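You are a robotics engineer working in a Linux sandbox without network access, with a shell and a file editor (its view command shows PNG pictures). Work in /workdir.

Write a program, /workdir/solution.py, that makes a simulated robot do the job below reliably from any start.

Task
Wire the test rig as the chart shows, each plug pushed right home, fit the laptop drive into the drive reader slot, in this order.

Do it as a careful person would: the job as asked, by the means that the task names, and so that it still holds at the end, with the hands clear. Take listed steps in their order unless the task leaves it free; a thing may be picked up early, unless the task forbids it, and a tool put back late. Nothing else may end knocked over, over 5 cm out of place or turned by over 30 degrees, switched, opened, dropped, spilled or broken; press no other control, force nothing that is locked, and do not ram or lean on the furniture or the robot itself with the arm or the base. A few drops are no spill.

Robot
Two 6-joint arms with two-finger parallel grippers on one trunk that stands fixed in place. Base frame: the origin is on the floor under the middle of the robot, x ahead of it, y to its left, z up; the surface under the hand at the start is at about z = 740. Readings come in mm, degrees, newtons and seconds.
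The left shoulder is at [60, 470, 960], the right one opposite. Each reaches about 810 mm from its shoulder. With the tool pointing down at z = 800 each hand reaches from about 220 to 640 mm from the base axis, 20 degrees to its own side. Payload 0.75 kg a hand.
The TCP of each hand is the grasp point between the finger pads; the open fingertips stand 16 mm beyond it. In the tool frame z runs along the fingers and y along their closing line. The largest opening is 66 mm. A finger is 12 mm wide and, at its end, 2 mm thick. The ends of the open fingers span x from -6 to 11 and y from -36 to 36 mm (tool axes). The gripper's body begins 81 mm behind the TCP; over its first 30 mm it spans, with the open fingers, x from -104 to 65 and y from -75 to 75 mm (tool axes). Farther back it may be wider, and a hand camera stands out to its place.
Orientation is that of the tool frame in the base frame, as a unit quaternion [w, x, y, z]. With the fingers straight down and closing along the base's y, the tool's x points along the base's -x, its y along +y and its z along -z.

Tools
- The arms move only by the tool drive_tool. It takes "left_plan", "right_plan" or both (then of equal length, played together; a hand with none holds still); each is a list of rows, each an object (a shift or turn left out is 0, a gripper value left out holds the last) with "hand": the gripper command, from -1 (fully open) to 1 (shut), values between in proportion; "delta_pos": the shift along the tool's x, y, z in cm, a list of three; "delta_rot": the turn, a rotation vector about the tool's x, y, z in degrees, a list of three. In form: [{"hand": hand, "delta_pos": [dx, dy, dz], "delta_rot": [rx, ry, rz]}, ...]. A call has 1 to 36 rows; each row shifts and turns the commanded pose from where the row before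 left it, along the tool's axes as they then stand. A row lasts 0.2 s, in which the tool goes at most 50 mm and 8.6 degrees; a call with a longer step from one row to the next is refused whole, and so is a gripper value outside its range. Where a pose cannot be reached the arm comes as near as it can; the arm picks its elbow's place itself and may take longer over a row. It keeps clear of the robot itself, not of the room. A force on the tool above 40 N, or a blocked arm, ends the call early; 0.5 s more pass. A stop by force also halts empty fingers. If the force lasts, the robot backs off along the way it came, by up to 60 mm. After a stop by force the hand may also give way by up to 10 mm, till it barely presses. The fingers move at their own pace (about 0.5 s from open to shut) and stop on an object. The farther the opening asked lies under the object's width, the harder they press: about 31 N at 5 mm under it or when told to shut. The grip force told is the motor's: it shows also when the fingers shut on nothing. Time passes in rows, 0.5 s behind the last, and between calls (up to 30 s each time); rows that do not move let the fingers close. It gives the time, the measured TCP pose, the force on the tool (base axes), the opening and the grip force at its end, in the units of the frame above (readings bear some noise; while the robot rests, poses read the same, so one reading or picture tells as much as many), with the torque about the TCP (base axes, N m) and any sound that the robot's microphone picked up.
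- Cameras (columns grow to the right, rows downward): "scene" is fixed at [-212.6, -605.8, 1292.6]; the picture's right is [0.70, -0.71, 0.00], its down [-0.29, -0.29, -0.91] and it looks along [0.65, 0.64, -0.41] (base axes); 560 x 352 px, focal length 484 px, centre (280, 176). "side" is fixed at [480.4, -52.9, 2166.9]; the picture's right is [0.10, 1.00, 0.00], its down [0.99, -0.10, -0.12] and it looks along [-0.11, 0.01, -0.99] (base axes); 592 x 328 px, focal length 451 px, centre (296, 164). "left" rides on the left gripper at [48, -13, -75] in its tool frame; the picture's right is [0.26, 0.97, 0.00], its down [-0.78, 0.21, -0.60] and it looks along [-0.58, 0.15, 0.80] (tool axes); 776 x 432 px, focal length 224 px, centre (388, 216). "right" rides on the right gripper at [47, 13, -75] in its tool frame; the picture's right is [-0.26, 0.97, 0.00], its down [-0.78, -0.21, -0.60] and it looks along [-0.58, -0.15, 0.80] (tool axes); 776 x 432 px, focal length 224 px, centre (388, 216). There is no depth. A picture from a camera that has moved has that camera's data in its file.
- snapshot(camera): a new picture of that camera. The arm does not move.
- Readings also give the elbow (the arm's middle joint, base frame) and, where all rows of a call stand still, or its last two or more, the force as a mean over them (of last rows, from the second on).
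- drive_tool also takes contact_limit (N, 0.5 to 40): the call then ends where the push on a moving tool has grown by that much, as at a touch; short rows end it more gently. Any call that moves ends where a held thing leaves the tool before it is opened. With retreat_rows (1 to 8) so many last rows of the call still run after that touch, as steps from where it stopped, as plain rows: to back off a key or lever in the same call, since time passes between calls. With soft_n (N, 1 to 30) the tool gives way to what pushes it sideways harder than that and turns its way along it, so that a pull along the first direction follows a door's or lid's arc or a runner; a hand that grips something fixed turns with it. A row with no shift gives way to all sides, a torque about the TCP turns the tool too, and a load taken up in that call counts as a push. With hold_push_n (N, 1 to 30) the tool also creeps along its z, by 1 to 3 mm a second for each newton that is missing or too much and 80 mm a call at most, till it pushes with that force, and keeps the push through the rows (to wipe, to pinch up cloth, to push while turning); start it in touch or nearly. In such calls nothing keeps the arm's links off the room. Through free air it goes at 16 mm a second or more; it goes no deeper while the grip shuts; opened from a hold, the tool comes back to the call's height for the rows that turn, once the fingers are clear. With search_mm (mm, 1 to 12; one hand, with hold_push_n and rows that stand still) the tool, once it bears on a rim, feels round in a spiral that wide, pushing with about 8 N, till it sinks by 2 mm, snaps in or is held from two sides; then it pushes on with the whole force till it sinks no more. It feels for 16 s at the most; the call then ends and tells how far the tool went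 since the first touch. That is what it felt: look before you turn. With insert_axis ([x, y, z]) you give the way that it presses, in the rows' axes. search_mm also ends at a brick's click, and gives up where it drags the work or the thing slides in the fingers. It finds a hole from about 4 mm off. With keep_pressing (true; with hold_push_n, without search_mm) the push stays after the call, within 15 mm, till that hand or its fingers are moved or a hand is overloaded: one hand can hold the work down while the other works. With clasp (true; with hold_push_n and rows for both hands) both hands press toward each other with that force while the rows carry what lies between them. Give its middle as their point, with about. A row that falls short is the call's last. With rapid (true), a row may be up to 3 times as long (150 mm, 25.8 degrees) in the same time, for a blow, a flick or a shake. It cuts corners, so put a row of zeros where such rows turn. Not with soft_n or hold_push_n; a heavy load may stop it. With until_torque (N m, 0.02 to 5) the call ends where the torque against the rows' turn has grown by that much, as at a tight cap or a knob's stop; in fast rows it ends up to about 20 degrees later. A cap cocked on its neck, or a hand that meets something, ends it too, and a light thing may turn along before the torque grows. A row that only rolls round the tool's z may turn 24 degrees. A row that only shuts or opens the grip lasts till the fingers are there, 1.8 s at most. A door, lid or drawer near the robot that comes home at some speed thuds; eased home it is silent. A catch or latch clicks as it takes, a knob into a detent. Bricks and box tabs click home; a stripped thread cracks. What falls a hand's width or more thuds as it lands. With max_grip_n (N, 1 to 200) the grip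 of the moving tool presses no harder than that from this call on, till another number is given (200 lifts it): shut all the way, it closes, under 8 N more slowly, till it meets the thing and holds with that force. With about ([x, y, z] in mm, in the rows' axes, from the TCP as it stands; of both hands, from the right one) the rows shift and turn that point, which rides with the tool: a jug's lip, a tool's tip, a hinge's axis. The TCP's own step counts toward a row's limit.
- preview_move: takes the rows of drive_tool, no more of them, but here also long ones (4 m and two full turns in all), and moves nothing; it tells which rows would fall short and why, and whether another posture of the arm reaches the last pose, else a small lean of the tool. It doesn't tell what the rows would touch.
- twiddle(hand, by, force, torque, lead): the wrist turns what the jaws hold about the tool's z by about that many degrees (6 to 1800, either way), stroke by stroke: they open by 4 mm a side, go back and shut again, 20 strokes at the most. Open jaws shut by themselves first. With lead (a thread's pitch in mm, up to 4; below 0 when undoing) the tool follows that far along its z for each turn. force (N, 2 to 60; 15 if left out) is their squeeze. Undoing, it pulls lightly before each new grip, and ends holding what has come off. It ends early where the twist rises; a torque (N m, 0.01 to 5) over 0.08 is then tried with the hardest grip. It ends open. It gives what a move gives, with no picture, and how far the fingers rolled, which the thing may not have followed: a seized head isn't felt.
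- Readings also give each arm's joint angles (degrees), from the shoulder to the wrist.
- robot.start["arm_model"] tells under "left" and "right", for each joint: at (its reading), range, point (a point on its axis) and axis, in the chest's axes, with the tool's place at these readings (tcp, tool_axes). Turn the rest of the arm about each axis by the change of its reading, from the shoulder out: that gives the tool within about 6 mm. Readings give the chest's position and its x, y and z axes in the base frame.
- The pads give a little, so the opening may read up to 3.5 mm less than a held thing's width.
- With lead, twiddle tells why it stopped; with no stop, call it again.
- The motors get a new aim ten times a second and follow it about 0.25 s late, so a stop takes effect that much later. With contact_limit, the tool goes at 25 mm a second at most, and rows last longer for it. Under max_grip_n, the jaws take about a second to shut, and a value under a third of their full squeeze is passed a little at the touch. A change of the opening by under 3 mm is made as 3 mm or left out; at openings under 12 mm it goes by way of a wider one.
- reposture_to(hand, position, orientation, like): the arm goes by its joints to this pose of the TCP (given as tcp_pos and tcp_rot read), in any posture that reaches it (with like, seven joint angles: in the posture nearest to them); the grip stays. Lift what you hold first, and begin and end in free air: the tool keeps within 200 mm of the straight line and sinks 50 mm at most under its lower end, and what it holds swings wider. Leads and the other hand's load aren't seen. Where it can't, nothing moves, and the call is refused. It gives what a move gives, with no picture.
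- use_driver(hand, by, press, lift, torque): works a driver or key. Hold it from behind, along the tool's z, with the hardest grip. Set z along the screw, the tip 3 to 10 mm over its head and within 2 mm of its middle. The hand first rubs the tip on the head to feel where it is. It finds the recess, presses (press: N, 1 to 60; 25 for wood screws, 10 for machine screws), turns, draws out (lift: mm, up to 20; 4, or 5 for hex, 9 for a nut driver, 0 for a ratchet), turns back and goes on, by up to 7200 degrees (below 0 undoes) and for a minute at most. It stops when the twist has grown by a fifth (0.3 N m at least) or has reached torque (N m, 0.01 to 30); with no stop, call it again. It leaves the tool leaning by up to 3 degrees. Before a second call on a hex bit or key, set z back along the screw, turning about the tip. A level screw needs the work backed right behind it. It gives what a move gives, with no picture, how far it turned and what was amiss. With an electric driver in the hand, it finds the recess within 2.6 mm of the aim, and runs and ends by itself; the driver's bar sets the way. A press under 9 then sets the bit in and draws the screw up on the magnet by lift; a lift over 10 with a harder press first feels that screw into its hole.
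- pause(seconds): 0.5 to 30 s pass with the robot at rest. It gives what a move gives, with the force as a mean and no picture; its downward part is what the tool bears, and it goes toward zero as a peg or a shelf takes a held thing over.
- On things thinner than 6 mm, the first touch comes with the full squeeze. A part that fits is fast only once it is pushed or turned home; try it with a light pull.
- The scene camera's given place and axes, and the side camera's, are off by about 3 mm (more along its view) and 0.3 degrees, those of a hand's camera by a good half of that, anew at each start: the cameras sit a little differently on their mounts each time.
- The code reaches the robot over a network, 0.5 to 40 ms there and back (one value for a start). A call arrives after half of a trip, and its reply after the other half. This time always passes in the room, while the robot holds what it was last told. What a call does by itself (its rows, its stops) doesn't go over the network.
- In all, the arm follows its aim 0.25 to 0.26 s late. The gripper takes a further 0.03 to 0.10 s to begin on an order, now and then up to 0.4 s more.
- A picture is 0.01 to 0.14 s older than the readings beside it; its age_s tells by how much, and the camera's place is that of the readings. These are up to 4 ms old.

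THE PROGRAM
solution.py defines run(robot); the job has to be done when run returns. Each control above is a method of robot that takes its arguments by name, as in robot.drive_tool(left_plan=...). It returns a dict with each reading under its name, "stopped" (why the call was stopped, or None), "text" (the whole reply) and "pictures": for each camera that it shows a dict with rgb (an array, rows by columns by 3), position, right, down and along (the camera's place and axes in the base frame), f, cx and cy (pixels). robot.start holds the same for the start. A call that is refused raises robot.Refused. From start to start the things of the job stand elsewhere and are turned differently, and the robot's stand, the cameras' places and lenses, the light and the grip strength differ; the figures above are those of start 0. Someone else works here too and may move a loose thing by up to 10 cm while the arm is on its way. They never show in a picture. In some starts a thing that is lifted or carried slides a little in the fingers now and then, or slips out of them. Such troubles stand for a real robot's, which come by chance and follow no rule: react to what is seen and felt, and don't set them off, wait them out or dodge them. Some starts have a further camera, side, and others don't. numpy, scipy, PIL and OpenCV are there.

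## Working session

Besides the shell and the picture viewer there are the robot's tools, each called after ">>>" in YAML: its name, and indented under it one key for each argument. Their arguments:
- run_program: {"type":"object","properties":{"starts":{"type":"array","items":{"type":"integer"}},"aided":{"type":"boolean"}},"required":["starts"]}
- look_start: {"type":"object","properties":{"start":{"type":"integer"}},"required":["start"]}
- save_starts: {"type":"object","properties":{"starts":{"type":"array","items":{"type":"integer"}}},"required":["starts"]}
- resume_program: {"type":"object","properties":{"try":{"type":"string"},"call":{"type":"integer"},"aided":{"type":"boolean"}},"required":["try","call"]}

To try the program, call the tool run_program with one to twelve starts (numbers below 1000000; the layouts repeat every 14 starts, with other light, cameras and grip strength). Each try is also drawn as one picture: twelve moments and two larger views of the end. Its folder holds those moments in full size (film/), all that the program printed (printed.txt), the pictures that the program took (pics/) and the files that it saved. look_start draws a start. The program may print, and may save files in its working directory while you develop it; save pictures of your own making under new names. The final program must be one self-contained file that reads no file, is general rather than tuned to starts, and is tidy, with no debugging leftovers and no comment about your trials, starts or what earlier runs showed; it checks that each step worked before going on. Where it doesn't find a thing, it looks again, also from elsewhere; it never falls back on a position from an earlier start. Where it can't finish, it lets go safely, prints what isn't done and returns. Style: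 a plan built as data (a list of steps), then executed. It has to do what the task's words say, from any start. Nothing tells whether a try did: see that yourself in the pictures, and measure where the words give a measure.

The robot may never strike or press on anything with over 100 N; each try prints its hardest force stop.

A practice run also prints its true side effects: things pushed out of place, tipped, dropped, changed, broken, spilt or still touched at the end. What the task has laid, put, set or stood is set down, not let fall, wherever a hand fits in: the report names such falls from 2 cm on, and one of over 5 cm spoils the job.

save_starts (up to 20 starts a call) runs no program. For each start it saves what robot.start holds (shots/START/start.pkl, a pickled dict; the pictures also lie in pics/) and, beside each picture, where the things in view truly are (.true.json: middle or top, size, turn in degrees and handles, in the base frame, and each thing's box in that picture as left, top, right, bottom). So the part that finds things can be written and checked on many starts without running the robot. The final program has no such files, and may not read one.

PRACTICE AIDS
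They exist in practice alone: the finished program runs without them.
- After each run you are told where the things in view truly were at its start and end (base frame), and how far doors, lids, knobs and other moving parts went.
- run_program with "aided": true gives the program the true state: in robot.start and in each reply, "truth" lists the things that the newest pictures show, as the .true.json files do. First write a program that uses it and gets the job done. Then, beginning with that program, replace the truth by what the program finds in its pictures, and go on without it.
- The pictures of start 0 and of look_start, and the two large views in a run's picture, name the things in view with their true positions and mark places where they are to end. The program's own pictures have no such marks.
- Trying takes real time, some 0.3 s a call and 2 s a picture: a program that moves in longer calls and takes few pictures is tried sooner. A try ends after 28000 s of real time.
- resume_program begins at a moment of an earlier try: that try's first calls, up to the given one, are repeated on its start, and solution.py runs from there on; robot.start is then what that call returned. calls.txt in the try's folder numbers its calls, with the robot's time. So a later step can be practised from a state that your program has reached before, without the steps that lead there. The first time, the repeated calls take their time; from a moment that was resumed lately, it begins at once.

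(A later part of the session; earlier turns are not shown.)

```bash
cd /workdir && cat src/a_base.py src/b_rig.py
```

```text
"""Wire the test rig as its chart shows, then fit the laptop drive into the drive reader slot.

All places are in the rig's frame, in mm: x runs into the devices' fronts (which lie in x = 0), y along the
rig to the left (the drive reader's socket is at y = 0) and z up from the bench top. The hand cameras find
this frame from the lettering on the fronts, which also calibrates the arms as they work.
"""
import base64
import itertools
from collections import Counter, namedtuple
from contextlib import suppress
from dataclasses import dataclass
from functools import cache, cached_property, partial

import cv2
import numpy as np
from scipy.spatial.transform import Rotation

# ----------------------------------------------------------------------------------------------- geometry

EX, EY, EZ = np.eye(3)
DOWN = np.diag([-1.0, 1.0, -1.0])


def turn(vector):
    """Rotation matrix of a rotation vector in degrees."""
    return cv2.Rodrigues(np.radians(np.asarray(vector, float)))[0]


def turn_of(matrix):
    """Rotation vector in degrees of a rotation matrix."""
    return np.degrees(Rotation.from_matrix(matrix).as_rotvec())


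def norm(vector):
    return float(np.linalg.norm(vector))


def unit(vector):
    return np.asarray(vector, float) / max(norm(vector), 1e-9)


def wrap(angle):
    return (angle + 180.0) % 360.0 - 180.0


def heading(vector):
    return float(np.degrees(np.arctan2(vector[1], vector[0])))


def hand_axes(lean, yaw=0.0):
    """Tool axes with the fingers leaning forward from straight down, then turned about the vertical."""
    return turn(EZ * yaw) @ turn(-EY * lean) @ DOWN


class Pose:
    """A rigid placement: axes R (as columns) and origin p."""

    def __init__(self, R=np.eye(3), p=(0, 0, 0)):
        self.R, self.p = np.array(R, float), np.array(p, float)

    def __matmul__(self, other):
        return Pose(self.R @ other.R, self.R @ other.p + self.p)

    def __call__(self, points):
        return np.asarray(points, float) @ self.R.T + self.p

    @property
    def inv(self):
        return Pose(self.R.T, -self.R.T @ self.p)

    def moved(self, shift=(0, 0, 0), by=(0, 0, 0)):
        """Shifted, and turned about its own origin, along the outer frame's axes."""
        return Pose(turn(by) @ self.R, self.p + shift)

    def minus(self, other):
        """The six numbers for which other.moved() gives this pose."""
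        return np.r_[self.p - other.p, turn_of(self.R @ other.R.T)]


def jacobian(function, x, step=1e-3):
    value = function(x)
    return value, np.stack([(function(x + d) - value) / step for d in np.eye(len(x)) * step], -1)


class View:
    """A picture with its camera's pose in the rig's frame."""

    def __init__(self, picture, pose):
        self.rgb = np.asarray(picture["rgb"], np.float32)
        self.grey = self.rgb @ np.float32([0.3, 0.55, 0.15])
        self.f = picture["f"]
        self.centre = np.array([picture["cx"], picture["cy"]]) - 0.5
        self.pose = pose
        self.free = np.ones(self.grey.shape, bool)
        self.located = False

    def project(self, points, pose=None):
        pose = pose or self.pose
        local = (np.asarray(points, float) - pose.p) @ pose.R
        return self.centre + self.f * local[..., :2] / np.maximum(local[..., 2:], 1e-3)

    def rays(self, pixels):
        flat = (np.asarray(pixels, float) - self.centre) / self.f
        return np.concatenate([flat, np.ones_like(flat[..., :1])], -1) @ self.pose.R.T

    def on_plane(self, pixels, axis, level):
        rays = self.rays(pixels)
        return self.pose.p + rays * ((level - self.pose.p[axis]) / rays[..., axis])[..., None]

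    def sample(self, image, pixels, outside=0):
        flat = np.clip(pixels, -9, 4000).astype(np.float32)
        if flat.ndim == 2:
            return self.sample(image, flat[None], outside)[0]
        return cv2.remap(image, flat[..., 0], flat[..., 1], cv2.INTER_LINEAR, borderValue=(outside,) * 3)

    @cached_property
    def white(self):
        """The colour of the bare bench top."""
        spots = np.array([(x, y, 0) for x in range(-190, -15, 8) for y in range(-150, 560, 8)], float)
        pixels = self.project(spots)
        colours = self.sample(self.rgb, pixels)[self.sees(pixels)]
        return np.median(colours, 0) if len(colours) > 10 else np.float32([110, 110, 110])

    def sees(self, pixels):
        return self.sample(self.free.astype(np.float32), pixels) > 0.99


def strokes(start, end, count, trim=0.1):
    """Short pieces, as pairs of points, spread along a straight edge."""
    start, end = np.asarray(start, float), np.asarray(end, float)
    shares = np.linspace(trim, 1 - trim, count)[:, None, None] + np.array([0, 0.01])[:, None]
    return start + shares * (end - start)


Fit = namedtuple("Fit", "x cover found")


def fit_outline(view, shade, outline, spread):
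    """Lay an outline on the edges of a shade image, which falls by about 1 from inside it to outside.

    outline(x) gives strokes in pixels, clockwise as seen; x is expected within spread of zero. The fit tells
    for each stroke whether it found its edge (1), missed it (0) or was hidden (nan).
    """
    x, chance = np.zeros(len(spread)), np.random.default_rng(0)
    for scatter, reach in ((1.0, 24), (0.4, 12), (0.15, 6), (0, 3), (0, 2), (0, 2)):
        pairs, J = jacobian(outline, x)
        along = pairs[:, 1] - pairs[:, 0]
        along /= np.linalg.norm(along, axis=1, keepdims=True) + 1e-9
        outward = along[:, ::-1] * [1, -1]
        J = np.einsum("ni,nia->na", outward, J[:, 0])
        steps = np.arange(-reach - 1, reach + 1.1, 0.5)
        grid = pairs[:, :1] + steps[:, None] * outward[:, None]
        profile = sum(view.sample(shade, grid + k * along[:, None]) for k in (-1, 0, 1)) / 3
        clear = view.sees(grid)
        fall = (profile[:, :-4] - profile[:, 4:]) * (clear[:, :-4] & clear[:, 4:])
        rows, middle = np.arange(len(fall)), 2 * reach
        if scatter:
            trials = np.vstack([0 * x, chance.normal(size=(3000, len(x))) * spread * scatter])
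            merit = cv2.GaussianBlur(np.minimum(np.maximum(fall, 0), 0.4), (0, 0), 0.5 + 3 * scatter, sigmaY=0.01)
            merit[:, [0, -1]] = 0
            cells = np.clip(np.round(2 * J @ trials.T).astype(int) + middle, 0, 2 * middle)
            prior = (((x + trials) / spread) ** 2).sum(1)
            x = x + trials[np.argmax(merit[rows[:, None], cells].mean(0) - 0.002 * prior)]
            continue
        peak = np.argmax(fall * np.exp(-(steps[2:-2] / (1.5 * reach)) ** 2), 1).clip(1, 2 * middle - 1)
        before, top, after = (fall[rows, peak + k] for k in (-1, 0, 1))
        miss = steps[peak + 2] + 0.5 * np.clip((before - after) / (2 * (before + after - 2 * top) - 1e-6), -1, 1)
        seen = clear[:, middle - 2:middle + 7].all(1)
        weight = seen * np.clip(top / 0.3, 0, 1) ** 2 * (top > 0.08) / 0.4 ** 2
        step = 0 * x
        for slack in (2.0, 1.0, 0.7, 0.7):
            trust = weight / (1 + ((miss - J @ step) / slack) ** 2) ** 2
            H = (J.T * trust) @ J + np.diag(spread ** -2.0)
            step = np.linalg.solve(H, J.T @ (trust * miss) - x / spread ** 2)
        x = x + step
    return Fit(x, np.linalg.inv(H), np.where(seen, (top > 0.1) & (np.abs(miss - J @ step) < 0.9), np.nan))


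# ------------------------------------------------------------------------------------------------ the rig

SOCKET_Z = 38.0
Device = namedtuple("Device", "left right top shade ink")
DEVICES = {
    "monitor": Device(558, 410, 71, 42, 185),
    "power unit": Device(391, 309, 81, 136, 36),
    "test computer": Device(289, 71, 76, 65, 165),
    "drive reader": Device(49, -49, 71, 54, 165),
    "router": Device(-71, -169, 71, 135, 36),
}
Socket = namedtuple("Socket", "y width height")
SOCKETS = {
    ("monitor", "VIDEO"): Socket(440, 15.2, 5.6),
    ("power unit", "12 V"): Socket(371, 6.5, None),
    ("power unit", "19 V"): Socket(329, 6.5, None),
    ("test computer", "VIDEO"): Socket(264, 15.2, 5.6),
    ("test computer", "DC IN"): Socket(222, 6.5, None),
    ("test computer", "USB 2"): Socket(180, 13.2, 5.6),
    ("test computer", "USB 3"): Socket(138, 13.2, 5.6),
    ("test computer", "LAN"): Socket(96, 12.9, 9.1),
    ("drive reader", "DATA"): Socket(0, 13.2, 5.6),
    ("router", "LAN"): Socket(-96, 12.9, 9.1),
    ("router", "WAN"): Socket(-144, 12.9, 9.1),
}
LETTERING = """
@INK@
"""


class Fronts:
    """A drawing of the devices' fronts, by which a hand camera finds where it is."""

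    LEFT, TOP, STEP = 570.0, 88.0, 0.5

    def __init__(self):
        ink = cv2.imdecode(np.frombuffer(base64.b64decode(LETTERING), np.uint8), cv2.IMREAD_GRAYSCALE) > 0
        y, z = np.meshgrid(self.LEFT - 0.25 * np.arange(ink.shape[1]), self.TOP - 0.25 * np.arange(ink.shape[0]))
        fine = np.full(ink.shape, 90, np.float32)
        for device in DEVICES.values():
            face = (y < device.left + 3) & (y > device.right - 3)
            fine[face] = np.where(ink[face], device.ink, device.shade)
        for socket in SOCKETS.values():
            across, up = np.abs(y - socket.y), np.abs(z - SOCKET_Z)
            beyond = (np.maximum(across - socket.width / 2, up - socket.height / 2) if socket.height
                      else np.hypot(across, up) - socket.width / 2)
            for rim, shade in ((0.6, 125), (0.0, 33)):
                fine += (shade - fine) * np.clip(0.5 - (beyond - rim) / 0.25, 0, 1).astype(np.float32)
        self.drawing = cv2.GaussianBlur(fine, (0, 0), 0.8)[::2, ::2]
        self.grid = np.stack([0 * y, y, z], -1)[::2, ::2]
        self.patches = [self._window(s.y, SOCKET_Z, s.width + 5, (s.height or s.width) + 4) for s in SOCKETS.values()]
        words = cv2.morphologyEx(ink.astype(np.uint8), cv2.MORPH_CLOSE, np.ones((1, 25), np.uint8))
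        for left, top, width, height, _ in cv2.connectedComponentsWithStats(words)[2][1:] / 4:
            headroom = 1.5 if top > 28 else 0.0
            for middle in np.linspace(left + 4.5, left + width - 4.5, max(2, int(width / 6))):
                self.patches.append(self._window(self.LEFT - middle, self.TOP - top - (height + 1.5 - headroom) / 2,
                                                 12, height + 1.5 + headroom))
        self.middles = np.array([self.grid[patch].mean((0, 1)) for patch in self.patches])
        self.sift = cv2.SIFT_create(contrastThreshold=0.02)
        self.keys = self.sift.detectAndCompute(cv2.GaussianBlur(self.drawing, (0, 0), 1.0).astype(np.uint8), None)

    def _window(self, y, z, width, height):
        rows = np.round((self.TOP - z + np.array([-height, height]) / 2) / self.STEP).astype(int)
        columns = np.round((self.LEFT - y + np.array([-width, width]) / 2) / self.STEP).astype(int)
        return slice(rows[0], rows[1] + 1), slice(columns[0], columns[1] + 1)

    def _flatten(self, view, pose, margin):
        """The picture as it falls on the plane of the fronts, with a margin of so many cells all round."""
        corner = np.array([0, self.LEFT, self.TOP]) + (EY + EZ) * margin * self.STEP
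        lens = np.array([[view.f, 0, view.centre[0]], [0, view.f, view.centre[1]], [0, 0, 1]])
        warp = lens @ pose.R.T @ np.c_[-EY * self.STEP, -EZ * self.STEP, corner - pose.p]
        size = self.drawing.shape[1] + 2 * margin, self.drawing.shape[0] + 2 * margin
        return cv2.warpPerspective(view.grey, warp, size, flags=cv2.INTER_CUBIC | cv2.WARP_INVERSE_MAP), corner

    def _match(self, view, pose, reach):
        """For each patch in sight: its place, where it shows on the plane, and how well it fits there."""
        margin = int(reach / self.STEP) + 2
        flat, _ = self._flatten(view, pose, margin)
        pixels = view.project(self.middles, pose)
        blurs = [1 / np.maximum(np.linalg.norm(view.project(self.middles + axis, pose) - pixels, axis=1), 0.05)
                 for axis in (EY, EZ)]
        usable = (blurs[0] < 2.2) & (blurs[1] < 2.6)
        for dy, dz in itertools.product((-1, 1), repeat=2):
            usable &= view.sees(view.project(self.middles + [0, 5 * dy, 4 * dz], pose))
        found = []
        for k in np.flatnonzero(usable):
            rows, columns = self.patches[k]
            wide = self.drawing[rows.start - 8:rows.stop + 8, columns.start - 8:columns.stop + 8]
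            patch = cv2.GaussianBlur(wide, (0, 0), 1.2 * blurs[0][k], sigmaY=1.2 * blurs[1][k])[8:-8, 8:-8]
            area = flat[rows.start:rows.stop + 2 * margin, columns.start:columns.stop + 2 * margin]
            score = cv2.matchTemplate(area, patch, cv2.TM_CCOEFF_NORMED)
            r, c = np.unravel_index(np.argmax(score), score.shape)
            if score[r, c] > 0.72 and 0 < r < 2 * margin and 0 < c < 2 * margin:
                offset = [(a - b) / (2 * (a + b - 2 * top) - 1e-9)
                          for a, top, b in (score[r, c - 1:c + 2], score[r - 1:r + 2, c])]
                shift = (np.array([0, c + offset[0], r + offset[1]]) - [0, margin, margin]) * self.STEP
                found.append((self.middles[k], self.middles[k] - shift, score[r, c]))
        return [np.array(column) for column in zip(*found)]

    @staticmethod
    def _consensus(places, shown, tolerance):
        """The largest set of matches that one shift, turn and stretch of the plane explains."""
        a, b = places[:, 1] + 1j * places[:, 2], shown[:, 1] + 1j * shown[:, 2]
        i, j = np.triu_indices(len(a))
        apart = np.abs(a[i] - a[j]) > 12
        factor = np.where(apart, (b[i] - b[j]) / np.where(apart, a[i] - a[j], 1), 1)
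        miss = np.abs(b[i, None] + factor[:, None] * (a - a[i, None]) - b)
        agree = (miss < tolerance + 0.015 * np.abs(a - a[i, None])) & (np.abs(factor - 1) < 0.3)[:, None]
        return agree[np.argmax(agree.sum(1))]

    @staticmethod
    def _solve(view, prior, spread, pose, places, pixels, noise):
        """The camera pose that best fits the matches and the prior, its covariance, and the matches kept."""
        x = pose.minus(prior)
        for slack in (30, 10, 5, 3, 2.5, 2.5):
            miss, J = jacobian(lambda v: (view.project(places, prior.moved(v[:3], v[3:])) - pixels) / noise[:, None], x)
            weight = 1 / (1 + (miss ** 2).sum(1) / slack ** 2) ** 2
            H = np.einsum("n,nia,nib->ab", weight, J, J) + np.diag(spread ** -2.0)
            x = x - np.linalg.solve(H, np.einsum("n,nia,ni->a", weight, J, miss) + x / spread ** 2)
        return prior.moved(x[:3], x[3:]), np.linalg.inv(H), weight > 0.2

    def locate(self, view, doubt):
        """Correct the view's pose, which may be so many mm off. Tells whether the fronts were recognised."""
        prior = pose = view.pose
        spread = np.repeat([doubt, doubt / 3], 3).astype(float)
        for reach in (3 + 2 * doubt, 2.5, 1.5):
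            found = self._match(view, pose, reach)
            if not found or len(found[0]) < 4:
                return False
            keep = self._consensus(found[0], found[1], 1.2) if reach > 3 else slice(None)
            places, shown, score = (column[keep] for column in found)
            pose, cover, kept = self._solve(view, prior, spread, pose, places, view.project(shown, pose),
                                            0.12 + 1.5 * (1 - score))
        if kept.sum() < 5 or np.ptp(places[kept, 1]) < 20 or score[kept].mean() < 0.82:
            return False
        view.pose, view.cover, view.matches, view.located = pose, cover, places[kept], True
        return True

    def search(self, view):
        """Like locate, for a view whose pose is only roughly known."""
        margin = 150
        flat, corner = self._flatten(view, view.pose, margin)
        keys, marks = self.sift.detectAndCompute(np.clip(flat, 0, 255).astype(np.uint8), None)
        if marks is None or len(keys) < 10:
            return False
        pairs = [m for near in cv2.BFMatcher().knnMatch(self.keys[1], marks, k=2) for m in near
                 if abs(wrap(self.keys[0][m.queryIdx].angle - keys[m.trainIdx].angle)) < 20
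                 and 0.7 < self.keys[0][m.queryIdx].size / keys[m.trainIdx].size < 1.4]
        pairs = sorted(pairs, key=lambda m: m.distance)[:160]
        if len(pairs) < 8:
            return False
        places = [0, self.LEFT, self.TOP] - self.STEP * np.array([(0, *self.keys[0][m.queryIdx].pt) for m in pairs])
        shown = corner - self.STEP * np.array([(0, *keys[m.trainIdx].pt) for m in pairs])
        keep = self._consensus(places, shown, 1.5)
        rough = view.pose
        prior = rough.moved((places - shown)[keep].mean(0))
        view.pose = self._solve(view, prior, np.repeat([25.0, 4.0], 3), prior, places[keep],
                                view.project(shown[keep]), np.full(keep.sum(), 0.7))[0]
        if self.locate(view, 4) and self.locate(view, 4) and len(view.matches) >= 12:
            return True
        view.pose, view.located = rough, False
        return False
```

```bash
cd /workdir && cat src/c_arm.py src/d_plug.py
```

```text
# ----------------------------------------------------------------------------------------------- the arms

JOINTS = [0, 1, 3, 4, 5, 6]
STIFFNESS = np.array([4.3, 4.3, 4.8, 1.2, 3.0, 1.0])  # N m per degree
WORKING_POSTURE = np.array([52.0, 42, 87, -45, 37, 87])
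BENCH_Z = 740.0
TIP_Z, TIP_X = 15.6, (-1.1, 8.7)
MOUNTS = {"left": Pose(turn([-31.15, -24.0, 72.43]), [47.3, -12.5, -75.4]),
          "right": Pose(turn([-25.67, -33.38, 100.78]), [47.3, 12.5, -75.4])}
FINGER = [np.array(piece, float) for piece in (
    [(8.7, 0, 15.6), (-1.1, 0, 15.6), (8.7, 2.3, 15.6), (18.7, 22.7, -33), (-27, 7.3, -56), (6, 7, -58)],
    [(x, y, z) for x, z in ((25, -58), (28, -50), (25, -41), (18, -36), (8, -35), (-1, -43)) for y in (5, 26.5)],
    list(itertools.product((-23, 18.5), (8, 29), (-49, -68))))]


class Trouble(Exception):
    """A step that cannot be done."""


class Arm:
    """One arm with its hand camera.

    Its joint readings are a few degrees off and its camera a few mm; both errors, and the rig's place, are
    estimated from every picture in which the fronts are recognised. Its joints trail their command by
    friction, so each move first takes up that play in the direction in which the joint is to go.
    """

    def __init__(self, robot, side):
        self.robot, self.side, start = robot, side, robot.start
        self.sign = 1 if side == "left" else -1
        model = start["arm_model"][side]
        chest = Pose(np.transpose(start["chest axes"]), start["chest position"])
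        self.zero, self.limits = np.array(model["at"])[JOINTS], np.array(model["range"])[JOINTS]
        self.pivots = chest(np.array(model["point"])[JOINTS])
        self.axes = np.array([chest.R @ unit(model["axis"][k]) for k in JOINTS])
        self.home = chest @ Pose(turn(turn_of(np.transpose(model["tool_axes"]))), model["tcp"])
        self.state = np.r_[np.zeros(12), 500, -220, BENCH_Z, 0]
        self.cover = np.diag(np.r_[1.5, 1.5, 1.5, 4, 1.5, 2.5, 1, 1, 3, 0.2, 0.2, 0.2, 30, 100, 5, 1] ** 2)
        self.grip = -1.0
        self.lag = np.zeros(6)
        self.note(start)
        self.seen_at = self.q

    def chain(self, q):
        """The tool's pose in the base frame at these joint angles, and each joint's axis and pivot."""
        pose, axes, pivots = Pose(), [], []
        for axis, pivot, angle in zip(self.axes, self.pivots, q - self.zero):
            axes.append(pose.R @ axis)
            pivots.append(pose(pivot))
            R = turn(axis * angle)
            pose = pose @ Pose(R, pivot - R @ pivot)
        return pose @ self.home, np.array(axes), np.array(pivots)

    def solve(self, target, q):
        """Joint angles near q for a pose in the base frame, and by how many mm they fall short of it."""
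        scale = np.array([1, 1, 1, 3, 3, 3])
        for _ in range(40):
            pose, axes, pivots = self.chain(q)
            miss = target.minus(pose) * scale
            if norm(miss) < 0.02:
                break
            J = np.vstack([np.radians(np.cross(axes, pose.p - pivots)).T, axes.T]) * scale[:, None]
            step = np.linalg.solve(J.T @ J + 0.02 * np.eye(6), J.T @ miss)
            q = np.clip(q + step * min(1, 25 / max(norm(step), 1e-9)), self.limits[:, 0] + 3, self.limits[:, 1] - 3)
        return q, norm(miss)

    def rig(self, state):
        return Pose(turn(EZ * state[15]), state[12:15])

    def mount(self, state):
        return MOUNTS[self.side] @ Pose(turn(state[9:12]), state[6:9])

    def tool_for(self, state):
        return self.rig(state).inv @ self.chain(self.q + state[:6])[0]

    @property
    def tool(self):
        return self.tool_for(self.state)

    @property
    def middle(self):
        """The y of the robot's middle."""
        return -self.state[13]

    def joints_for(self, target, q):
        q, short = self.solve(self.rig(self.state) @ target, q + self.state[:6])
        return q - self.state[:6], short

    def reaches(self, target, bend=48):
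        """Whether the tool gets to this pose with the elbow still bent by so many degrees."""
        q, short = self.joints_for(target, WORKING_POSTURE)
        return short < 0.5 and q[2] > bend

    def play(self, q):
        """How far each joint's command is ahead of it while it turns down, and while it turns up."""
        pose, axes, pivots = self.chain(q)
        ends = np.array([pivots[1], pivots[2], pivots[4], pose.p])
        levers = (ends[:-1] + ends[1:]) / 2 - pivots[1]
        load = abs(np.cross(np.array([0.8, 0.9, 0.9]) @ levers, EZ) @ axes[1]) * 9.81e-3
        return (np.array([-0.14, 0.9 - 0.3 * load, -0.55, -0.15, -0.15, -0.15]),
                np.array([0.17, 2.0 - 0.15 * load, 0.4, 0.15, 0.15, 0.15]))

    def note(self, reply):
        """Take in a reply's readings."""
        w, x, y, z = reply[self.side + "_tcp_rot"]
        read = Pose(Rotation.from_quat([x, y, z, w]).as_matrix(), reply[self.side + "_tcp_pos"])
        q = np.array(reply[self.side + "_joint angles"])[JOINTS]
        pose, axes, pivots = self.chain(q)
        J = np.vstack([np.radians(np.cross(axes, pose.p - pivots)).T, axes.T])
        self.q = q + np.linalg.solve(J.T @ J + np.eye(6), J.T @ read.minus(pose))
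        self.opening = reply[self.side + "_opening"]
        self.force = np.array(reply[self.side + "_contact_force"])
        self.stopped = reply.get("stopped")
        self.reply = reply

    def drive(self, rows, **options):
        self.note(self.robot.drive_tool(**{self.side + "_plan": rows}, **options))
        if "commanded pose is now the measured" in (self.stopped or ""):
            self.lag = np.mean(self.play(self.q), 0)

    def still(self, count):
        return [{"hand": self.grip}] * count

    def rows_for(self, step, longest):
        """Rows of so many mm at most that move the command by a step given in its own axes."""
        parts = int(max(norm(step.p), 4 * norm(turn_of(step.R))) / longest) + 1
        piece = turn_of(step.R) / parts
        return [{"hand": self.grip, "delta_pos": (turn(-piece * k) @ step.p / parts / 10).tolist(),
                 "delta_rot": piece.tolist()} for k in range(parts)]

    def open_to(self, width):
        self.grip = float(np.clip(1 - width / 33, -1, 1))
        self.drive(self.still(3))

    def go(self, *targets, pace=25.0, opening=None, **options):
        """Move the tool along straight lines through these poses, so many mm to a row, easing in at the end."""
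        if opening is not None:
            self.grip = float(np.clip(1 - opening / 33, -1, 1))
        q, lag, pose = self.q, self.lag, self.tool
        aim, rows, ways = self.chain(q + lag)[0], [], np.zeros(6)
        for target in targets:
            left = np.inf
            while left > 0:
                gap = target.minus(pose)
                length = max(norm(gap[:3]), 4 * norm(gap[3:]), 1e-6)
                stride = min(pace, max(0.5 * length, 2.0) if target is targets[-1] else pace)
                left, gap = length - stride, gap * min(1, stride / length)
                pose = pose.moved(gap[:3], gap[3:])
                wanted, short = self.joints_for(pose, q)
                if short > 2:
                    raise Trouble(f"the {self.side} arm cannot reach there")
                low, high = self.play(wanted)
                moves = np.abs(wanted - q) > 0.03
                ways = np.where(moves, np.sign(wanted - q), ways)
                lag = np.where(ways > 0, high, np.where(ways < 0, low, np.clip(lag, low, high)))
                q = np.where(moves, wanted, q)
                step = aim.inv @ self.chain(q + lag)[0]
                rows += self.rows_for(step, np.clip(1.5 * stride, 6, 32))
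                aim = aim @ step
        rows += self.still(1)
        before, planned = self.q, q + lag
        for k in range(0, len(rows), 36):
            self.drive(rows[k:k + 36], **options)
            if self.stopped:
                break
        low, high = self.play(self.q)
        turned = ways * (self.q - before) > 0.06
        self.lag = np.clip(np.where(turned, lag, planned - self.q), low - 0.3, high + 0.3)
        self.record(before, q, planned, ways)

    def record(self, *args):
        pass

    def shift(self, vector, point=(0, 0, 0), care=(1, 1, 1), pace=1.5, free=True):
        """Move a point that rides with the tool by a small step, without a commanded turn, which would jolt it."""
        pose, axes, pivots = self.chain(self.q)
        per_mm = np.linalg.inv(np.vstack([np.radians(np.cross(axes, pose.p - pivots)).T, axes.T]))[:, :3]
        true, axes, pivots = self.chain(self.q + self.state[:6])
        effect = np.radians(np.cross(axes, true(point) - pivots)) @ self.rig(self.state).R
        low, high = self.play(self.q)
        best, chance = np.asarray(vector, float), np.random.default_rng(0)
        for scatter in (8, 3, 1, 0.3):
            trials = np.vstack([best, best + scatter * chance.normal(size=(1500, 3))])
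            lag = self.lag + trials @ per_mm.T
            moved = lag - np.clip(lag, low, high)
            cost = ((((moved @ effect - vector) * care) ** 2).sum(1) + 0.5 * ((moved @ axes) ** 2).sum(1)
                    + 0.005 * ((trials - vector) ** 2).sum(1))
            best = trials[np.argmin(cost)]
        count = min(int(norm(best) / pace) + 1, 34)
        step = self.chain(self.q + self.lag)[0].R.T @ best / count / 10
        before, planned = self.q, self.q + self.lag + per_mm @ best
        self.drive([{"hand": self.grip, "delta_pos": step.tolist()}] * count + self.still(1))
        ways = np.sign(per_mm @ best)
        if free:
            edge = np.where(ways > 0, high, low)
            self.lag = np.where(ways * (self.q - before) > 0.1, edge, np.clip(planned - self.q, low, high))
        elif not self.stopped:
            self.lag = planned - self.q
        self.record(before, before + moved[np.argmin(cost)], planned, ways)  # dbg

    def press(self, force, point):
        """Push with this force through a point that rides with the tool, each joint's command leading by its share."""
        true, axes, pivots = self.chain(self.q + self.state[:6])
        force, levers = self.rig(self.state).R @ force, np.cross(axes, true(point) - pivots)
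        ways = np.linalg.solve(np.vstack([np.radians(levers).T, axes.T]), np.r_[unit(force), 0, 0, 0])
        low, high = self.play(self.q)
        lag = low + (high - low) * np.clip(0.5 + ways / 0.06, 0, 1) + levers @ force / 1000 / STIFFNESS
        step, planned = self.chain(self.q + self.lag)[0].inv @ self.chain(self.q + lag)[0], self.q + lag
        self.drive(self.rows_for(step, 3.0) + self.still(1))
        if not self.stopped:
            self.lag = planned - self.q

    def settle(self, place, point=(0, 0, 0), care=(1, 1, 1), within=0.6, tries=4):
        """Shift until a point that rides with the tool is so many mm from a place. Tells whether it got there."""
        for attempt in range(tries + 1):
            miss = place - self.tool(point)
            if norm(miss * care) < within:
                return True
            if attempt < tries:
                self.shift(miss, point, care)
        return False

    def update(self, miss, noise):
        """A Kalman step: miss(state) should be zero but for noise with this covariance."""
        state = self.state
        for _ in range(3):
            value, H = jacobian(miss, state)
            gain = self.cover @ H.T @ np.linalg.inv(H @ self.cover @ H.T + noise)
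            state = self.state - gain @ (value + H @ (self.state - state))
        self.state, self.cover = state, self.cover - gain @ H @ self.cover

    def snapshot(self):
        """A picture with the camera's expected pose; the fingers are masked."""
        view = View(self.robot.snapshot(camera=self.side)["pictures"][self.side], self.tool @ self.mount(self.state))
        hidden = np.zeros(view.grey.shape, np.uint8)
        for piece, side in itertools.product(FINGER, (-1, 1)):
            pixels = view.project((piece + EY * self.opening / 2) * [1, side, 1], self.mount(self.state))
            cv2.fillConvexPoly(hidden, cv2.convexHull(np.round(pixels.clip(-3000, 3000)).astype(np.int32)), 1)
        view.free = cv2.dilate(hidden, np.ones((3, 3), np.uint8)) == 0
        return view

    def find_fingers(self):
        """Measure the camera's place on its mount from the fingers' outline against a light background."""
        view = self.snapshot()
        view.free[:] = True
        front, back, base, ridge = (8.7, 0, 15.6), (-1.1, 0, 15.6), (-22.8, 6.1, -44.1), (13.8, 12.7, -9.1)
        edges = np.vstack([strokes(front, back, 6, 0.25), strokes(back, base, 14),
                           strokes(ridge, (8.7, 2.3, 15.6), 10)]) + EY * self.opening / 2
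        edges = np.vstack([edges[:, ::-1], edges * [1, -1, 1]])
        spread = np.array([1, 1, 3.5, 0.2, 0.2, 0.2])
        fit = fit_outline(view, -view.grey / 60, lambda x: view.project(edges, self.mount(np.r_[np.zeros(6), x])),
                          spread)
        if np.nanmean(fit.found) < 0.8:
            return False
        self.update(lambda state: state[6:12] - fit.x, 2 * fit.cover)
        return True

    def look(self, fronts):
        """A picture; where it shows the fronts, its pose and the arm's calibration are corrected by them."""
        view = self.snapshot()
        self.cover[:6, :6] += np.diag(0.03 ** 2 + (0.006 * np.abs(self.q - self.seen_at)) ** 2)
        self.seen_at = self.q
        camera = lambda state: self.tool_for(state) @ self.mount(state)
        H = jacobian(lambda state: camera(state)(EZ * 120), self.state)[1]
        doubt = 1.0 + 2 * np.sqrt(np.trace(H @ self.cover @ H.T))
        expected = view.pose
        if doubt < 12 and fronts.locate(view, doubt) or fronts.search(view):
            noise = 2 * view.cover + np.diag(np.repeat([0.2, 0.08], 3) ** 2)
            self.update(lambda state: camera(state).minus(view.pose), noise)
            view.surprise, view.raw = view.pose.minus(expected), view.pose
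            view.pose = camera(self.state)
        view.doubt = doubt
        return view


# ---------------------------------------------------------------------------------------------- the plugs

BOOT_WIDTH = 7.3
Sight = namedtuple("Sight", "pose quality")


def best_sight(measure, guesses, enough):
    """Measure from one guess after another, until the fit is good enough. Gives the best sight."""
    best = Sight(None, -1)
    for guess in guesses:
        best = max(best, measure(guess), key=lambda sight: sight.quality)
        if best.quality > enough:
            break
    return best


def fit_solid(view, shade, edges, pose, spread, least_seen):
    """Fit the pose of a thing by its edges. The quality is the share that is found of those in sight."""
    def placed(x):
        return pose @ Pose(turn(x[3:]), x[:3])

    fit = fit_outline(view, shade, lambda x: view.project(placed(x)(edges)), np.array(spread, float))
    return Sight(placed(fit.x), np.nansum(fit.found) / max(np.isfinite(fit.found).sum(), least_seen * len(edges), 12))


def swung(pose, pivot, shift=(0, 0, 0), by=(0, 0, 0)):
    """The pose turned about a point and shifted, all in its own axes."""
    return pose @ Pose(turn(by), np.add(pivot, shift)) @ Pose(p=-np.asarray(pivot, float))


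class Plug:
    """A kind of plug. Its frame lies in the middle of its body's front face, with x towards the nose."""

    def __init__(self, tint, length, width, height, nose, corner=0.8, seat=-0.5):
        self.tint, self.length, self.width, self.height = np.float32(tint), length, width, height
        self.nose, self.seat = nose, seat
        angles = np.radians(np.arange(7.5, 360, 15))
        ring = np.c_[0 * angles, np.cos(angles), np.sin(angles)]
        core = np.sign(ring) * [0, width / 2 - corner, height / 2 - corner]
        sections = (0, 0.8), (0.25, 0.25), (0.8, 0), (length - 0.8, 0), (length - 0.25, 0.25), (length, 0.8)
        self.body = np.vstack([core + ring * (corner - inset) - EX * depth for depth, inset in sections])
        self.boot = np.vstack([ring * BOOT_WIDTH / 2 - EX * length, ring * 2.8 - EX * (length + 10.5)])

    def shade(self, view):
        """An image that is about 1 higher on this plug than on the bench."""
        return view.rgb / view.white @ self.tint

    def edges(self, view, pose):
        """Strokes along the outline of body and boot, in the plug's frame."""
        hulls = []
        for solid in (self.body, self.boot):
            pixels = view.project(pose(solid)).astype(np.float32)
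            order = cv2.convexHull(pixels, returnPoints=False)[:, 0]
            hulls.append((solid[np.r_[order, order[0]]], pixels[np.r_[order, order[0]]]))
        found = []
        for (points, pixels), (_, other) in zip(hulls, hulls[::-1]):
            run = np.r_[0, np.cumsum(np.linalg.norm(np.diff(pixels, axis=0), axis=1))]
            stops = np.linspace(0, run[-1], int(np.clip(run[-1] / 2, 20, 80)), endpoint=False)[:, None] + [-1.5, 0, 0.02, 1.5]
            walk = np.stack([np.interp(stops, run, column, period=run[-1]) for column in points.T], -1)
            seen = view.project(pose(walk))
            steps = np.diff(seen @ [1, 1j], axis=1)
            straight = np.abs(np.angle(steps[:, 2] / steps[:, 0])) < 0.4
            apart = np.array([cv2.pointPolygonTest(other, tuple(pixel), True) < -2 for pixel in seen[:, 1]])
            found.append(walk[straight & apart & (walk[:, 1, 0] > self.boot[-1, 0] + 1)][:, 1:3])
        return np.vstack(found)

    def measure(self, view, pose, spread):
        """The pose that lays the outline on the picture, within so many mm and degrees along the plug's own axes."""
        return fit_solid(view, self.shade(view), self.edges(view, pose), pose, spread, 0.6)

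    def mask(self, view):
        """For each pixel, from 0 to 1, whether it has this lead's colour."""
        light = view.rgb / view.white
        if self.tint.sum() < -1:
            return np.clip((0.5 - light.max(2)) / 0.15, 0, 1) * np.clip(3 - 10 * np.ptp(light, axis=2) / 0.5, 0, 1)
        return np.clip(light @ self.tint / (light.mean(2) + 0.1) / 0.4 - 0.9, 0, 1)

    def find(self, view):
        """The poses of the plugs of this kind that the picture shows lying on the bench, the best first."""
        mask, cell = self.mask(view) * view.free, 1.5
        spots = np.stack(np.meshgrid(np.arange(-230, 12, cell), np.arange(-330, 650, cell), [0], indexing="ij"), -1)[:, :, 0]
        spots = spots[:, np.abs(spots[0, :, 1] - view.pose.p[1]) < 300]
        plan = np.minimum(*(view.sample(mask, view.project(spots + EZ * (self.height / 2 + k))) for k in (-2, 2)))
        offsets = (np.arange(-22, 23)[:, None] + 1j * np.arange(-22, 23)) * cell
        yaws, scores = np.arange(0, 360, 10), []
        for yaw in yaws:
            local = offsets * np.exp(-1j * np.radians(yaw))
            along, across = local.real, np.abs(local.imag)
            beyond = np.maximum(np.abs(along) - self.length / 2, across - self.width / 2)
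            body, boot = beyond < -1, (along < 0) & (beyond > 0) & (beyond < 10) & (across < 2)
            around = (beyond > 3) & (beyond < 8) & ((along > 0) | (across > 6))
            scores.append(cv2.filter2D(plan, -1, 0.85 * body / body.sum() + 0.15 * boot / boot.sum() - around / around.sum()))
        best, found = np.max(scores, 0), []
        for _ in range(8):
            peak = np.unravel_index(np.argmax(best), best.shape)
            if best[peak] < 0.55:
                break
            yaw = yaws[np.argmax([score[peak] for score in scores])]
            best[np.linalg.norm(spots - spots[peak], axis=2) < 15] = 0
            tries = []
            for way in (yaw, yaw + 180):
                pose = Pose(turn(EZ * way), spots[peak] + EZ * self.height / 2) @ Pose(p=EX * self.length / 2)
                tries.append(self.measure(view, pose, (3, 2, 0.3, 1, 1, 7)))
            found.append(max(tries, key=lambda sight: sight.quality))
        kept = []
        for sight in sorted(found, key=lambda sight: -sight.quality):
            if sight.quality > 0.72 and all(norm(self.middle(sight.pose) - self.middle(pose)) > 24 for pose in kept):
                kept.append(sight.pose)
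        return kept

    def middle(self, pose):
        return pose(-EX * (self.length / 2 + 3))

    def is_home(self, pose, socket):
        x, y, z, _, pitch, yaw = pose.minus(socket)
        return x > self.seat - 2.3 and max(abs(y), abs(z)) < 1.8 and max(abs(pitch), abs(yaw)) < 5


PLUGS = {"black": Plug([-0.55, -0.55, -0.55], 31, 19.3, 11, 10),
         "red": Plug([1.5, -0.75, -0.75], 30, 11.7, 11.7, 10, corner=5.85, seat=1.5),
         "blue": Plug([-1.0, -0.5, 1.5], 29, 15.4, 10, 10.5),
         "green": Plug([-1.2, 2.4, -1.2], 27, 14.4, 13, 14.5)}


def other_leads(view, plug):
    """For each pixel, from 0 to 1, whether it shows one of the other leads."""
    return np.float32(np.max([other.mask(view) for other in PLUGS.values() if other is not plug], 0) * view.free)
```

```bash
cd /workdir && cat src/e_drive.py && sed -n 1,330p src/f_job.py
```

```text
# ---------------------------------------------------------------------------------------------- the drive

# The drive's frame lies in its middle, with z up and the label facing -x.
DRIVE_SIZE = np.array([7.0, 70.0, 100.0])
DRIVE_FOOT = np.array([0, 0, -50.0])
LABEL = np.array([(-3.5, 29, -40), (-3.5, 29, 40), (-3.5, -29, 40), (-3.5, -29, -40)])
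STANDING_Z = 55.0
SEATED = Pose(p=[44, 0, 121])
SLOT_DEPTH = 20.0


def measure_drive(view, pose, spread, lowest=-50):
    """The drive's pose by the outline of its label, of which all below a level is hidden."""
    edges = np.vstack([strokes(a, b, 20) for a, b in zip(LABEL, np.roll(LABEL, -1, 0))])
    return fit_solid(view, view.rgb[..., 0] / view.white[0] * 1.3, edges[edges[:, 0, 2] > lowest], pose, spread, 0.5)


def find_drive(view, level, xs, ys, yaws):
    """The upright drive, sought at these places by its label's orange stripe, or None."""
    light = cv2.GaussianBlur(view.rgb / view.white, (0, 0), 1.0)
    red, green, blue = np.moveaxis(light, 2, 0)
    orange = np.clip((red - blue) / red.clip(0.3) / 0.5, 0, 1) * (np.abs(green / red.clip(0.3) - 0.55) < 0.2)
    paper = np.clip(light.min(2) / 0.8, 0, 1)
    probes = [(orange, 1.0, (18, 25), (-10, 5, 20, 35)), (orange, -1.0, (9, 34), (-10, 5, 20, 35)),
              (paper, 0.7, (-25, -10, 8), (-10, 20, 36)), (paper, -0.7, (-25, -10, 5, 20), (45,)),
              (paper, -0.3, (-32,), (0, 20, 40))]
    places = np.stack(np.meshgrid(xs, ys, [level]), -1).reshape(-1, 1, 3)
    scores = np.zeros((len(yaws), len(places)))
    for score, yaw in zip(scores, yaws):
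        for image, weight, across, up in probes:
            points = np.array(list(itertools.product([-3.5], across, up))) @ turn(EZ * yaw).T
            score += weight * view.sample(np.float32(image * view.free), view.project(places + points)).mean(1)
    way, place = np.unravel_index(np.argmax(scores), scores.shape)
    sight = measure_drive(view, Pose(turn(EZ * yaws[way]), places[place, 0]), (4, 4, 0.5, 0.7, 0.7, 8), -15)
    return sight if scores[way, place] > 0.8 and sight.quality > 0.7 else None


# ------------------------------------------------------------------------------------------------ the job

CHART = {"black": [("monitor", "VIDEO"), ("test computer", "VIDEO")],
         "red": [("power unit", "19 V"), ("test computer", "DC IN")],
         "blue": [("test computer", "USB 3"), ("drive reader", "DATA")],
         "green": [("test computer", "LAN"), ("router", "LAN")]}
COLOUR = {name: colour for colour, names in CHART.items() for name in names}
TWIN = {name: twin for names in CHART.values() for name, twin in (names, names[::-1])}
HAND_BODY = np.array([point for xs, ys, zs in (((-15, 20), range(-75, 76, 10), (-81, -100)),
                                               ((35, 65), (-35, 0, 35), (-68, -110)),
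                                               ((-104, -70), (-20, 20), (-106,)))
                      for point in itertools.product(xs, ys, zs)], float)
CARRY_Z = 65.0
DRIVE_HOLD = Pose(hand_axes(0, 90), [0, 0, 40])
OFFSETS = [(0, 0), (0, 0), (0, -1), (1, 0), (-1, 0), (0, 1), (0, 0)]
PUSHES = [(6, 0, 0), (10, 0, 0), (14, 0, 0), (18, 0, 0),
          *((push, *rock) for push in (22, 25) for rock in ((0, 0), (3, 0), (-3, 0), (0, 3), (0, -3))), (30, 0, 0)]

Grasp = namedtuple("Grasp", "arm hold")


@dataclass
class Held:
    """What a hand holds: a plug, or else the drive."""

    arm: Arm
    plug: Plug | None
    hold: Pose  # the tool in the thing's frame, as it was meant to grip
    pose: Pose  # the thing in the tool's frame, as it was last measured
    opening: float

    @property
    def now(self):
        return self.arm.tool @ self.pose


def level(pose, z):
    """The pose laid level at this height."""
    return Pose(turn(EZ * heading(pose.R[:, 0])), [*pose.p[:2], z])


def lattice(xs, ys, zs):
    return np.array(list(itertools.product(xs, ys, zs)), float)


def socket_pose(name):
    return Pose(p=[0, SOCKETS[name].y, SOCKET_Z])


def plug_hold(plug, lean, depth):
    """The tool's pose in a plug's frame: the fingertips so far behind its front, and just off the bench."""
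    axes = hand_axes(lean)
    middle, heel = axes @ [np.mean(TIP_X), 0, TIP_Z], axes @ [TIP_X[1], 0, TIP_Z]
    return Pose(axes, [-depth - middle[0], 0, 1.2 - plug.height / 2 - heel[2]])


def overview(y):
    return Pose(hand_axes(15), [-140, y, 190])


def hazard(name, lying, wired):
    """How badly a loose plug is covered by the leads that hang from these sockets.

    A lead that is wired at both ends counts most: if it is caught and lifted, it pulls its own plugs out.
    """
    x, y, _ = PLUGS[COLOUR[name]].middle(lying)
    if TWIN[name] in wired:
        y = np.clip(y, SOCKETS[TWIN[name]].y - 160, SOCKETS[TWIN[name]].y + 160)
    total = 0.0
    for other in wired:
        closed = TWIN[other] in wired
        beneath = np.exp(-((y - SOCKETS[other].y) / 30) ** 2) * np.interp(x, [-140, -75, -50], [0.7, 1, 5])
        total += beneath * (1 + 3 * closed) + 4 * (closed and SOCKETS[other].y < y < SOCKETS[TWIN[other]].y)
    return total


class Job:
    """The robot at the rig, with what it knows of the plugs and the drive."""

    def __init__(self, robot):
        self.robot, self.fronts = robot, Fronts()
        self.left, self.right = Arm(robot, "left"), Arm(robot, "right")
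        self.at_work = set()
        self.loose = {colour: [] for colour in CHART}
        self.wired = set()
        self.attempts = Counter()
        self.drive = None
        self.fitted = False
        self.holding = None

    # ------------------------------------------------------------------------------------------ getting about

    def move(self, arm, *targets, **options):
        arm.go(*targets, **options)
        if arm.stopped:
            raise Trouble(arm.stopped)

    def look(self, arm, tag=""):
        arm.robot.tag = tag  # dbg
        return arm.look(self.fronts)

    def rise(self, arm, height):
        """The way up from where the tool is, a little away from the fronts."""
        tool = arm.tool
        return [tool.moved([-8, 0, height - tool.p[2]])] if tool.p[2] < height - 5 else []

    def travel(self, arm, target, **options):
        """Take an empty hand to a pose, over the top of everything, after the other has made room."""
        for other in self.at_work - {arm}:
            self.park(other)
        self.at_work.add(arm)
        height = 135.0 if min(arm.tool.p[1], target.p[1]) < -90 else 85.0
        over = [target.moved(EZ * (height - target.p[2]))] if target.p[2] < height - 5 else []
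        self.move(arm, *self.rise(arm, height), *over, target, **options)

    def park(self, arm):
        self.move(arm, *self.rise(arm, 140), Pose(hand_axes(35), [-130, arm.middle + arm.sign * 330, 230]))
        self.at_work.discard(arm)

    def nearest_arm(self, y):
        return self.left if y > self.left.middle else self.right

    def clearance(self, tool, opening):
        """How far the hand stays from the devices, the wired plugs and the drive."""
        fingers = np.linspace(FINGER[0][:2], FINGER[0][3:5], 12).reshape(-1, 3)
        fingers = np.vstack([fingers, *FINGER[1:]]) + EY * opening / 2
        points = tool(np.vstack([fingers, fingers * [1, -1, 1], HAND_BODY]))
        boxes = [(Pose(), (0, device.right, 0), (90, device.left, device.top)) for device in DEVICES.values()]
        boxes.append((Pose(), (42, DEVICES["monitor"].right - 5, 0), (90, DEVICES["monitor"].left + 5, 150)))
        for name in self.wired:
            half = PLUGS[COLOUR[name]].width / 2
            boxes.append((socket_pose(name), (-42, -half, -SOCKET_Z), (0, half, 6)))
        if self.drive:
            boxes.append((self.drive, -DRIVE_SIZE / 2 - 8, DRIVE_SIZE / 2 + 5))
            boxes.append((self.drive, (-27, -48, -55), (27, 48, -26)))
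        return min(np.maximum(low - frame.inv(points), frame.inv(points) - high).max(1).min()
                   for frame, low, high in boxes)

    def carry(self, *places, **options):
        """Take the held thing through these poses of its own."""
        held = self.holding
        held.arm.go(*(place @ held.pose.inv for place in places), **options)
        self.check_grip()
        if held.arm.stopped:
            raise Trouble(held.arm.stopped)

    def check_grip(self):
        if self.holding.arm.opening < self.holding.opening - 2:
            self.holding = None
            raise Trouble("it slipped out of the fingers")

    def release(self):
        """Open the fingers and take the hand up and back."""
        held, self.holding = self.holding, None
        held.arm.open_to(held.opening + (12 if held.plug else 24))
        ways = ([-8, 0, 25], [-20, 0, 55]) if held.plug else ([0, 0, 45], [-20, 0, 65])
        self.move(held.arm, *(held.arm.tool.moved(way) for way in ways))

    # ------------------------------------------------------------------------------------------------ looking

    def calibrate(self):
        """Let each arm measure its camera against its fingers, and itself against the fronts."""
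        for arm in (self.left, self.right):
            self.move(arm, Pose(hand_axes(72), [-110, arm.middle + arm.sign * 230, 330]), opening=66)
        for arm in (self.right, self.left):
            for lean in (64, 80, 56):
                if arm.find_fingers():
                    break
                self.move(arm, Pose(hand_axes(lean), arm.tool.p))
            for lean, y, z in ((50, 230, 130), (40, 160, 150), (50, 290, 150), (45, 200, 110)):
                self.travel(arm, Pose(hand_axes(lean), [-80, arm.middle + arm.sign * y, z]))
                if self.look(arm, "cal").located:
                    break
            else:
                raise Trouble("the devices' fronts were not found")
            self.travel(arm, Pose(hand_axes(35), [-80, arm.middle + arm.sign * 100, 90]))
            self.look(arm, "cal")

    def look_down(self, y, arm):
        """Look at the bench around this y and note the loose plugs there. Gives their poses."""
        arm = arm if arm.reaches(overview(y)) else self.nearest_arm(y)
        self.travel(arm, overview(y), opening=66)
        view, seen = self.look(arm, "down"), []
        for colour, plug in PLUGS.items():
            sockets = [SOCKETS[name].y for name in CHART[colour]]
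            low, high = max(y - 160, min(sockets) - 200), min(y + 160, max(sockets) + 260)
            wired = [view.project(plug.middle(socket_pose(name))) for name in self.wired.intersection(CHART[colour])]
            if len(wired) < 2 and low < high:
                fresh = [level(pose, plug.height / 2) for pose in plug.find(view) if low < pose.p[1] < high
                         and all(norm(view.project(plug.middle(pose)) - pixel) > 14 for pixel in wired)]
                stale = [old for old in self.loose[colour] if all(norm(old.p - new.p) > 25 for new in fresh)]
                self.loose[colour] = (fresh + sorted(stale, key=lambda old: -abs(old.p[1] - y)))[:2 - len(wired)]
                seen += fresh
        return seen

    def survey(self):
        """Look along the bench for all the plugs and the drive."""
        for y in (500, 400, 290, 170, 50, -70):
            self.look_down(y, self.nearest_arm(y))
        log("survey", {COLOUR[n] + str(SOCKETS[n].y): r1(p.p[:2], 0) + [round(heading(p.R[:, 0]))] for n, p in self.pairing().items()})  # dbg
        self.seek_drive()

    def pairing(self):
        """For each open socket, where its plug lies; for one that has not been seen, where to look first."""
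        pairs = {}
        for colour, names in CHART.items():
            names = [name for name in names if name not in self.wired]
            poses = self.loose[colour] + [socket_pose(name).moved([-100, 0, 0]) for name in names]
            pairs.update(zip(names, sorted(poses[:len(names)], key=lambda pose: -pose.p[1])))
        return pairs

    def next_plug(self):
        """The socket and plug to go on with, so that the fewest plugs have to be fetched from under a lead."""
        pairs = self.pairing()

        @cache
        def cost(name, wired):
            after = wired | {name}
            return hazard(name, pairs[name], wired) + min((cost(n, after) for n in pairs if n not in after), default=0)

        name = min(pairs, key=lambda name: cost(name, frozenset(self.wired)) + 0.4 * self.attempts[name]
                   + 0.05 * (self.nearest_arm(SOCKETS[name].y) not in self.at_work))
        self.cost = hazard(name, pairs[name], self.wired), cost(name, frozenset(self.wired))  # dbg
        return name, pairs[name]

    def seek_plug(self):
        """Look where the next plug should lie, then ever farther aside. Gives its socket and its pose."""
        for aside in (0, 20, -60, 70, -140, 140, -230, 230):
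            name, lying = self.next_plug()
            seen = self.look_down(np.clip(lying.p[1] + aside, -150, 560), self.nearest_arm(SOCKETS[name].y))
            name, lying = self.next_plug()
            if lying in seen:
                return name, lying
        self.attempts[name] += 3
        raise Trouble(f"a {COLOUR[name]} plug was not found")

    # ------------------------------------------------------------------------------------------ taking a plug

    def choose_grasp(self, name, lying, goal):
        """The arm and hold that reach the plug and its goal with the most room, or None."""
        plug, options = PLUGS[COLOUR[name]], []
        usual = (13, 18, 10, 22)[self.attempts[name] % 4]
        for arm, lean, depth in itertools.product((self.left, self.right), (25, 15, 35, 6), (13, 18, 10, 22)):
            hold = plug_hold(plug, lean, depth)
            room = min(self.clearance(place @ hold, plug.width + 9) for place in (lying, goal))
            cost = abs(lean - 24) / 10 + (depth != usual) + 1.5 * max(3 - room, 0)
            options.append((cost - arm.sign * (goal.p[1] - arm.middle) / 1000, Grasp(arm, hold)))
        for bend, (cost, (arm, hold)) in itertools.product((48, 36), sorted(options, key=lambda option: option[0])):
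            if all(arm.reaches((place @ hold).moved(EZ * up), least)
                   for place, least in ((lying, bend), (goal, 48)) for up in (0, 50)):
                log(" grasp", arm.side, "cost %.1f" % cost, r1(hold.p), round(np.degrees(np.arcsin(hold.R[0, 2]))), bend)  # dbg
                return Grasp(arm, hold)
        return None

    def close_on(self, arm, target, width):
        """Lower the open fingers to a pose and shut them. Tells whether they hold something of this width."""
        self.move(arm, target.moved(EZ * 3), pace=5)
        if arm.tool.p[2] > target.p[2] + 8:
            log(" landed", r1(arm.tool.minus(target)))  # dbg
            return False
        arm.settle(target.p, care=(0.4, 0.6, 1), within=0.7, tries=3)
        log(" down", r1(arm.tool.minus(target)), end="")  # dbg
        if arm.tool.p[2] > target.p[2] + 4.5:
            return False
        arm.open_to(0)
        log(" grip", arm.opening, end="")  # dbg
        return -2.2 < arm.opening - width < 0.6

    def pick_plug(self, name, lying, arm, hold):
        """Grip a plug. The fingers come down shut and then spread, to push cables aside. Gives the last picture."""
        plug = PLUGS[COLOUR[name]]
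        self.travel(arm, (lying @ hold).moved([-5, 0, 50]), opening=plug.width + 25)
        above = self.look(arm, COLOUR[name] + " above")
        sight = max((plug.measure(above, lying, (3, 3, up, 3, 4 * up, 4)) for up in (0.5, 2.0)),
                    key=lambda sight: round(sight.quality, 1))
        log(" above", r1((lying.inv @ sight.pose).minus(Pose())), "%.2f" % sight.quality)  # dbg
        if sight.quality < 0.6:
            raise Trouble(f"a {COLOUR[name]} plug is not where it was")
        arm.open_to(0)
        self.move(arm, (level(sight.pose, sight.pose.p[2]) @ hold).moved(EZ * (plug.height + 2.5)), pace=10)
        arm.open_to(plug.width + 13)
        sight = plug.measure(self.look(arm, COLOUR[name] + " near"), sight.pose, (2, 2, 0.5, 3, 2, 4))
        log(" near", r1((lying.inv @ sight.pose).minus(Pose())), "%.2f" % sight.quality)  # dbg
        if sight.quality < 0.5:
            raise Trouble(f"a {COLOUR[name]} plug has moved")
        flat = level(sight.pose, lying.p[2])
        if not self.close_on(arm, flat @ hold, plug.width):
            if flat.p[2] < SOCKET_Z:
                self.drag_clear(arm, plug, sight.pose)
            raise Trouble(f"something lay in the way beside a {COLOUR[name]} plug")
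        self.loose[COLOUR[name]] = [pose for pose in self.loose[COLOUR[name]] if pose is not lying]
        along, _, up = (hold @ arm.tool.inv @ sight.pose).p
        self.holding = Held(arm, plug, hold, hold.inv @ Pose(p=[along, 0, up]), arm.opening)
        view = self.look(arm, COLOUR[name] + " gripped")
        self.check_hold(view)
        log()  # dbg
        return view

    def drag_clear(self, arm, plug, lying):
        """Take a crowded plug wherever there is room beside it, and drag it to the barest spot nearby."""
        arm.open_to(arm.opening + 6)
        self.move(arm, arm.tool.moved([-3, 0, 45]))
        view = self.look(arm, "crowded")
        others, lying = other_leads(view, plug), level(plug.measure(view, lying, (4, 4, 1, 3, 3, 6)).pose, plug.height / 2)

        def clutter(pose, depth, width, alongs, acrosses):
            """How much of other leads lies on both sides of the plug, or infinity if the hand does not fit there."""
            tool, acrosses = pose @ plug_hold(plug, 20, depth), np.array(acrosses) + width / 2
            points = pose(lattice(np.array(alongs) - depth, np.r_[acrosses, -acrosses], [2]))
            fits = self.clearance(tool, width + 5) > 1 and pose(EX * plug.nose)[0] < -5 and arm.reaches(tool, 36)
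            return view.sample(others, view.project(points)).mean() if fits else np.inf

        grips = [(depth, plug.width) for depth in (4, 12, 22, -1)] + [(plug.length + 6, BOOT_WIDTH)]
        depth, width = min(grips, key=lambda grip: clutter(lying, *grip, range(-7, 8), range(1, 7)))
        places = [lying.moved(turn(EZ * way) @ EX * 28) for way in range(0, 360, 30)]
        place = min(places, key=lambda pose: clutter(pose, depth, width, range(depth - 40, depth + 10, 2), range(-7, 14, 2)))
        hold = plug_hold(plug, 20, depth)
        log("\n drag", depth, r1(place.p - lying.p))  # dbg
        self.move(arm, (lying @ hold).moved(EZ * (plug.height + 3)), opening=width + 5, pace=10)
        arm.settle((lying @ hold).p + EZ * (plug.height + 3), care=(0.5, 1, 0.3))
        self.close_on(arm, lying @ hold, width)
        arm.open_to(0)
        self.move(arm, arm.tool.moved(place.p - lying.p + EZ), pace=8)

    def draw_out(self, view):
        """If a cable lies across the gripped plug, slide the plug from under it, so that it is not lifted along."""
        held = self.holding
        plug, others = held.plug, other_leads(view, held.plug)

        def crossed(xs, ups):
```

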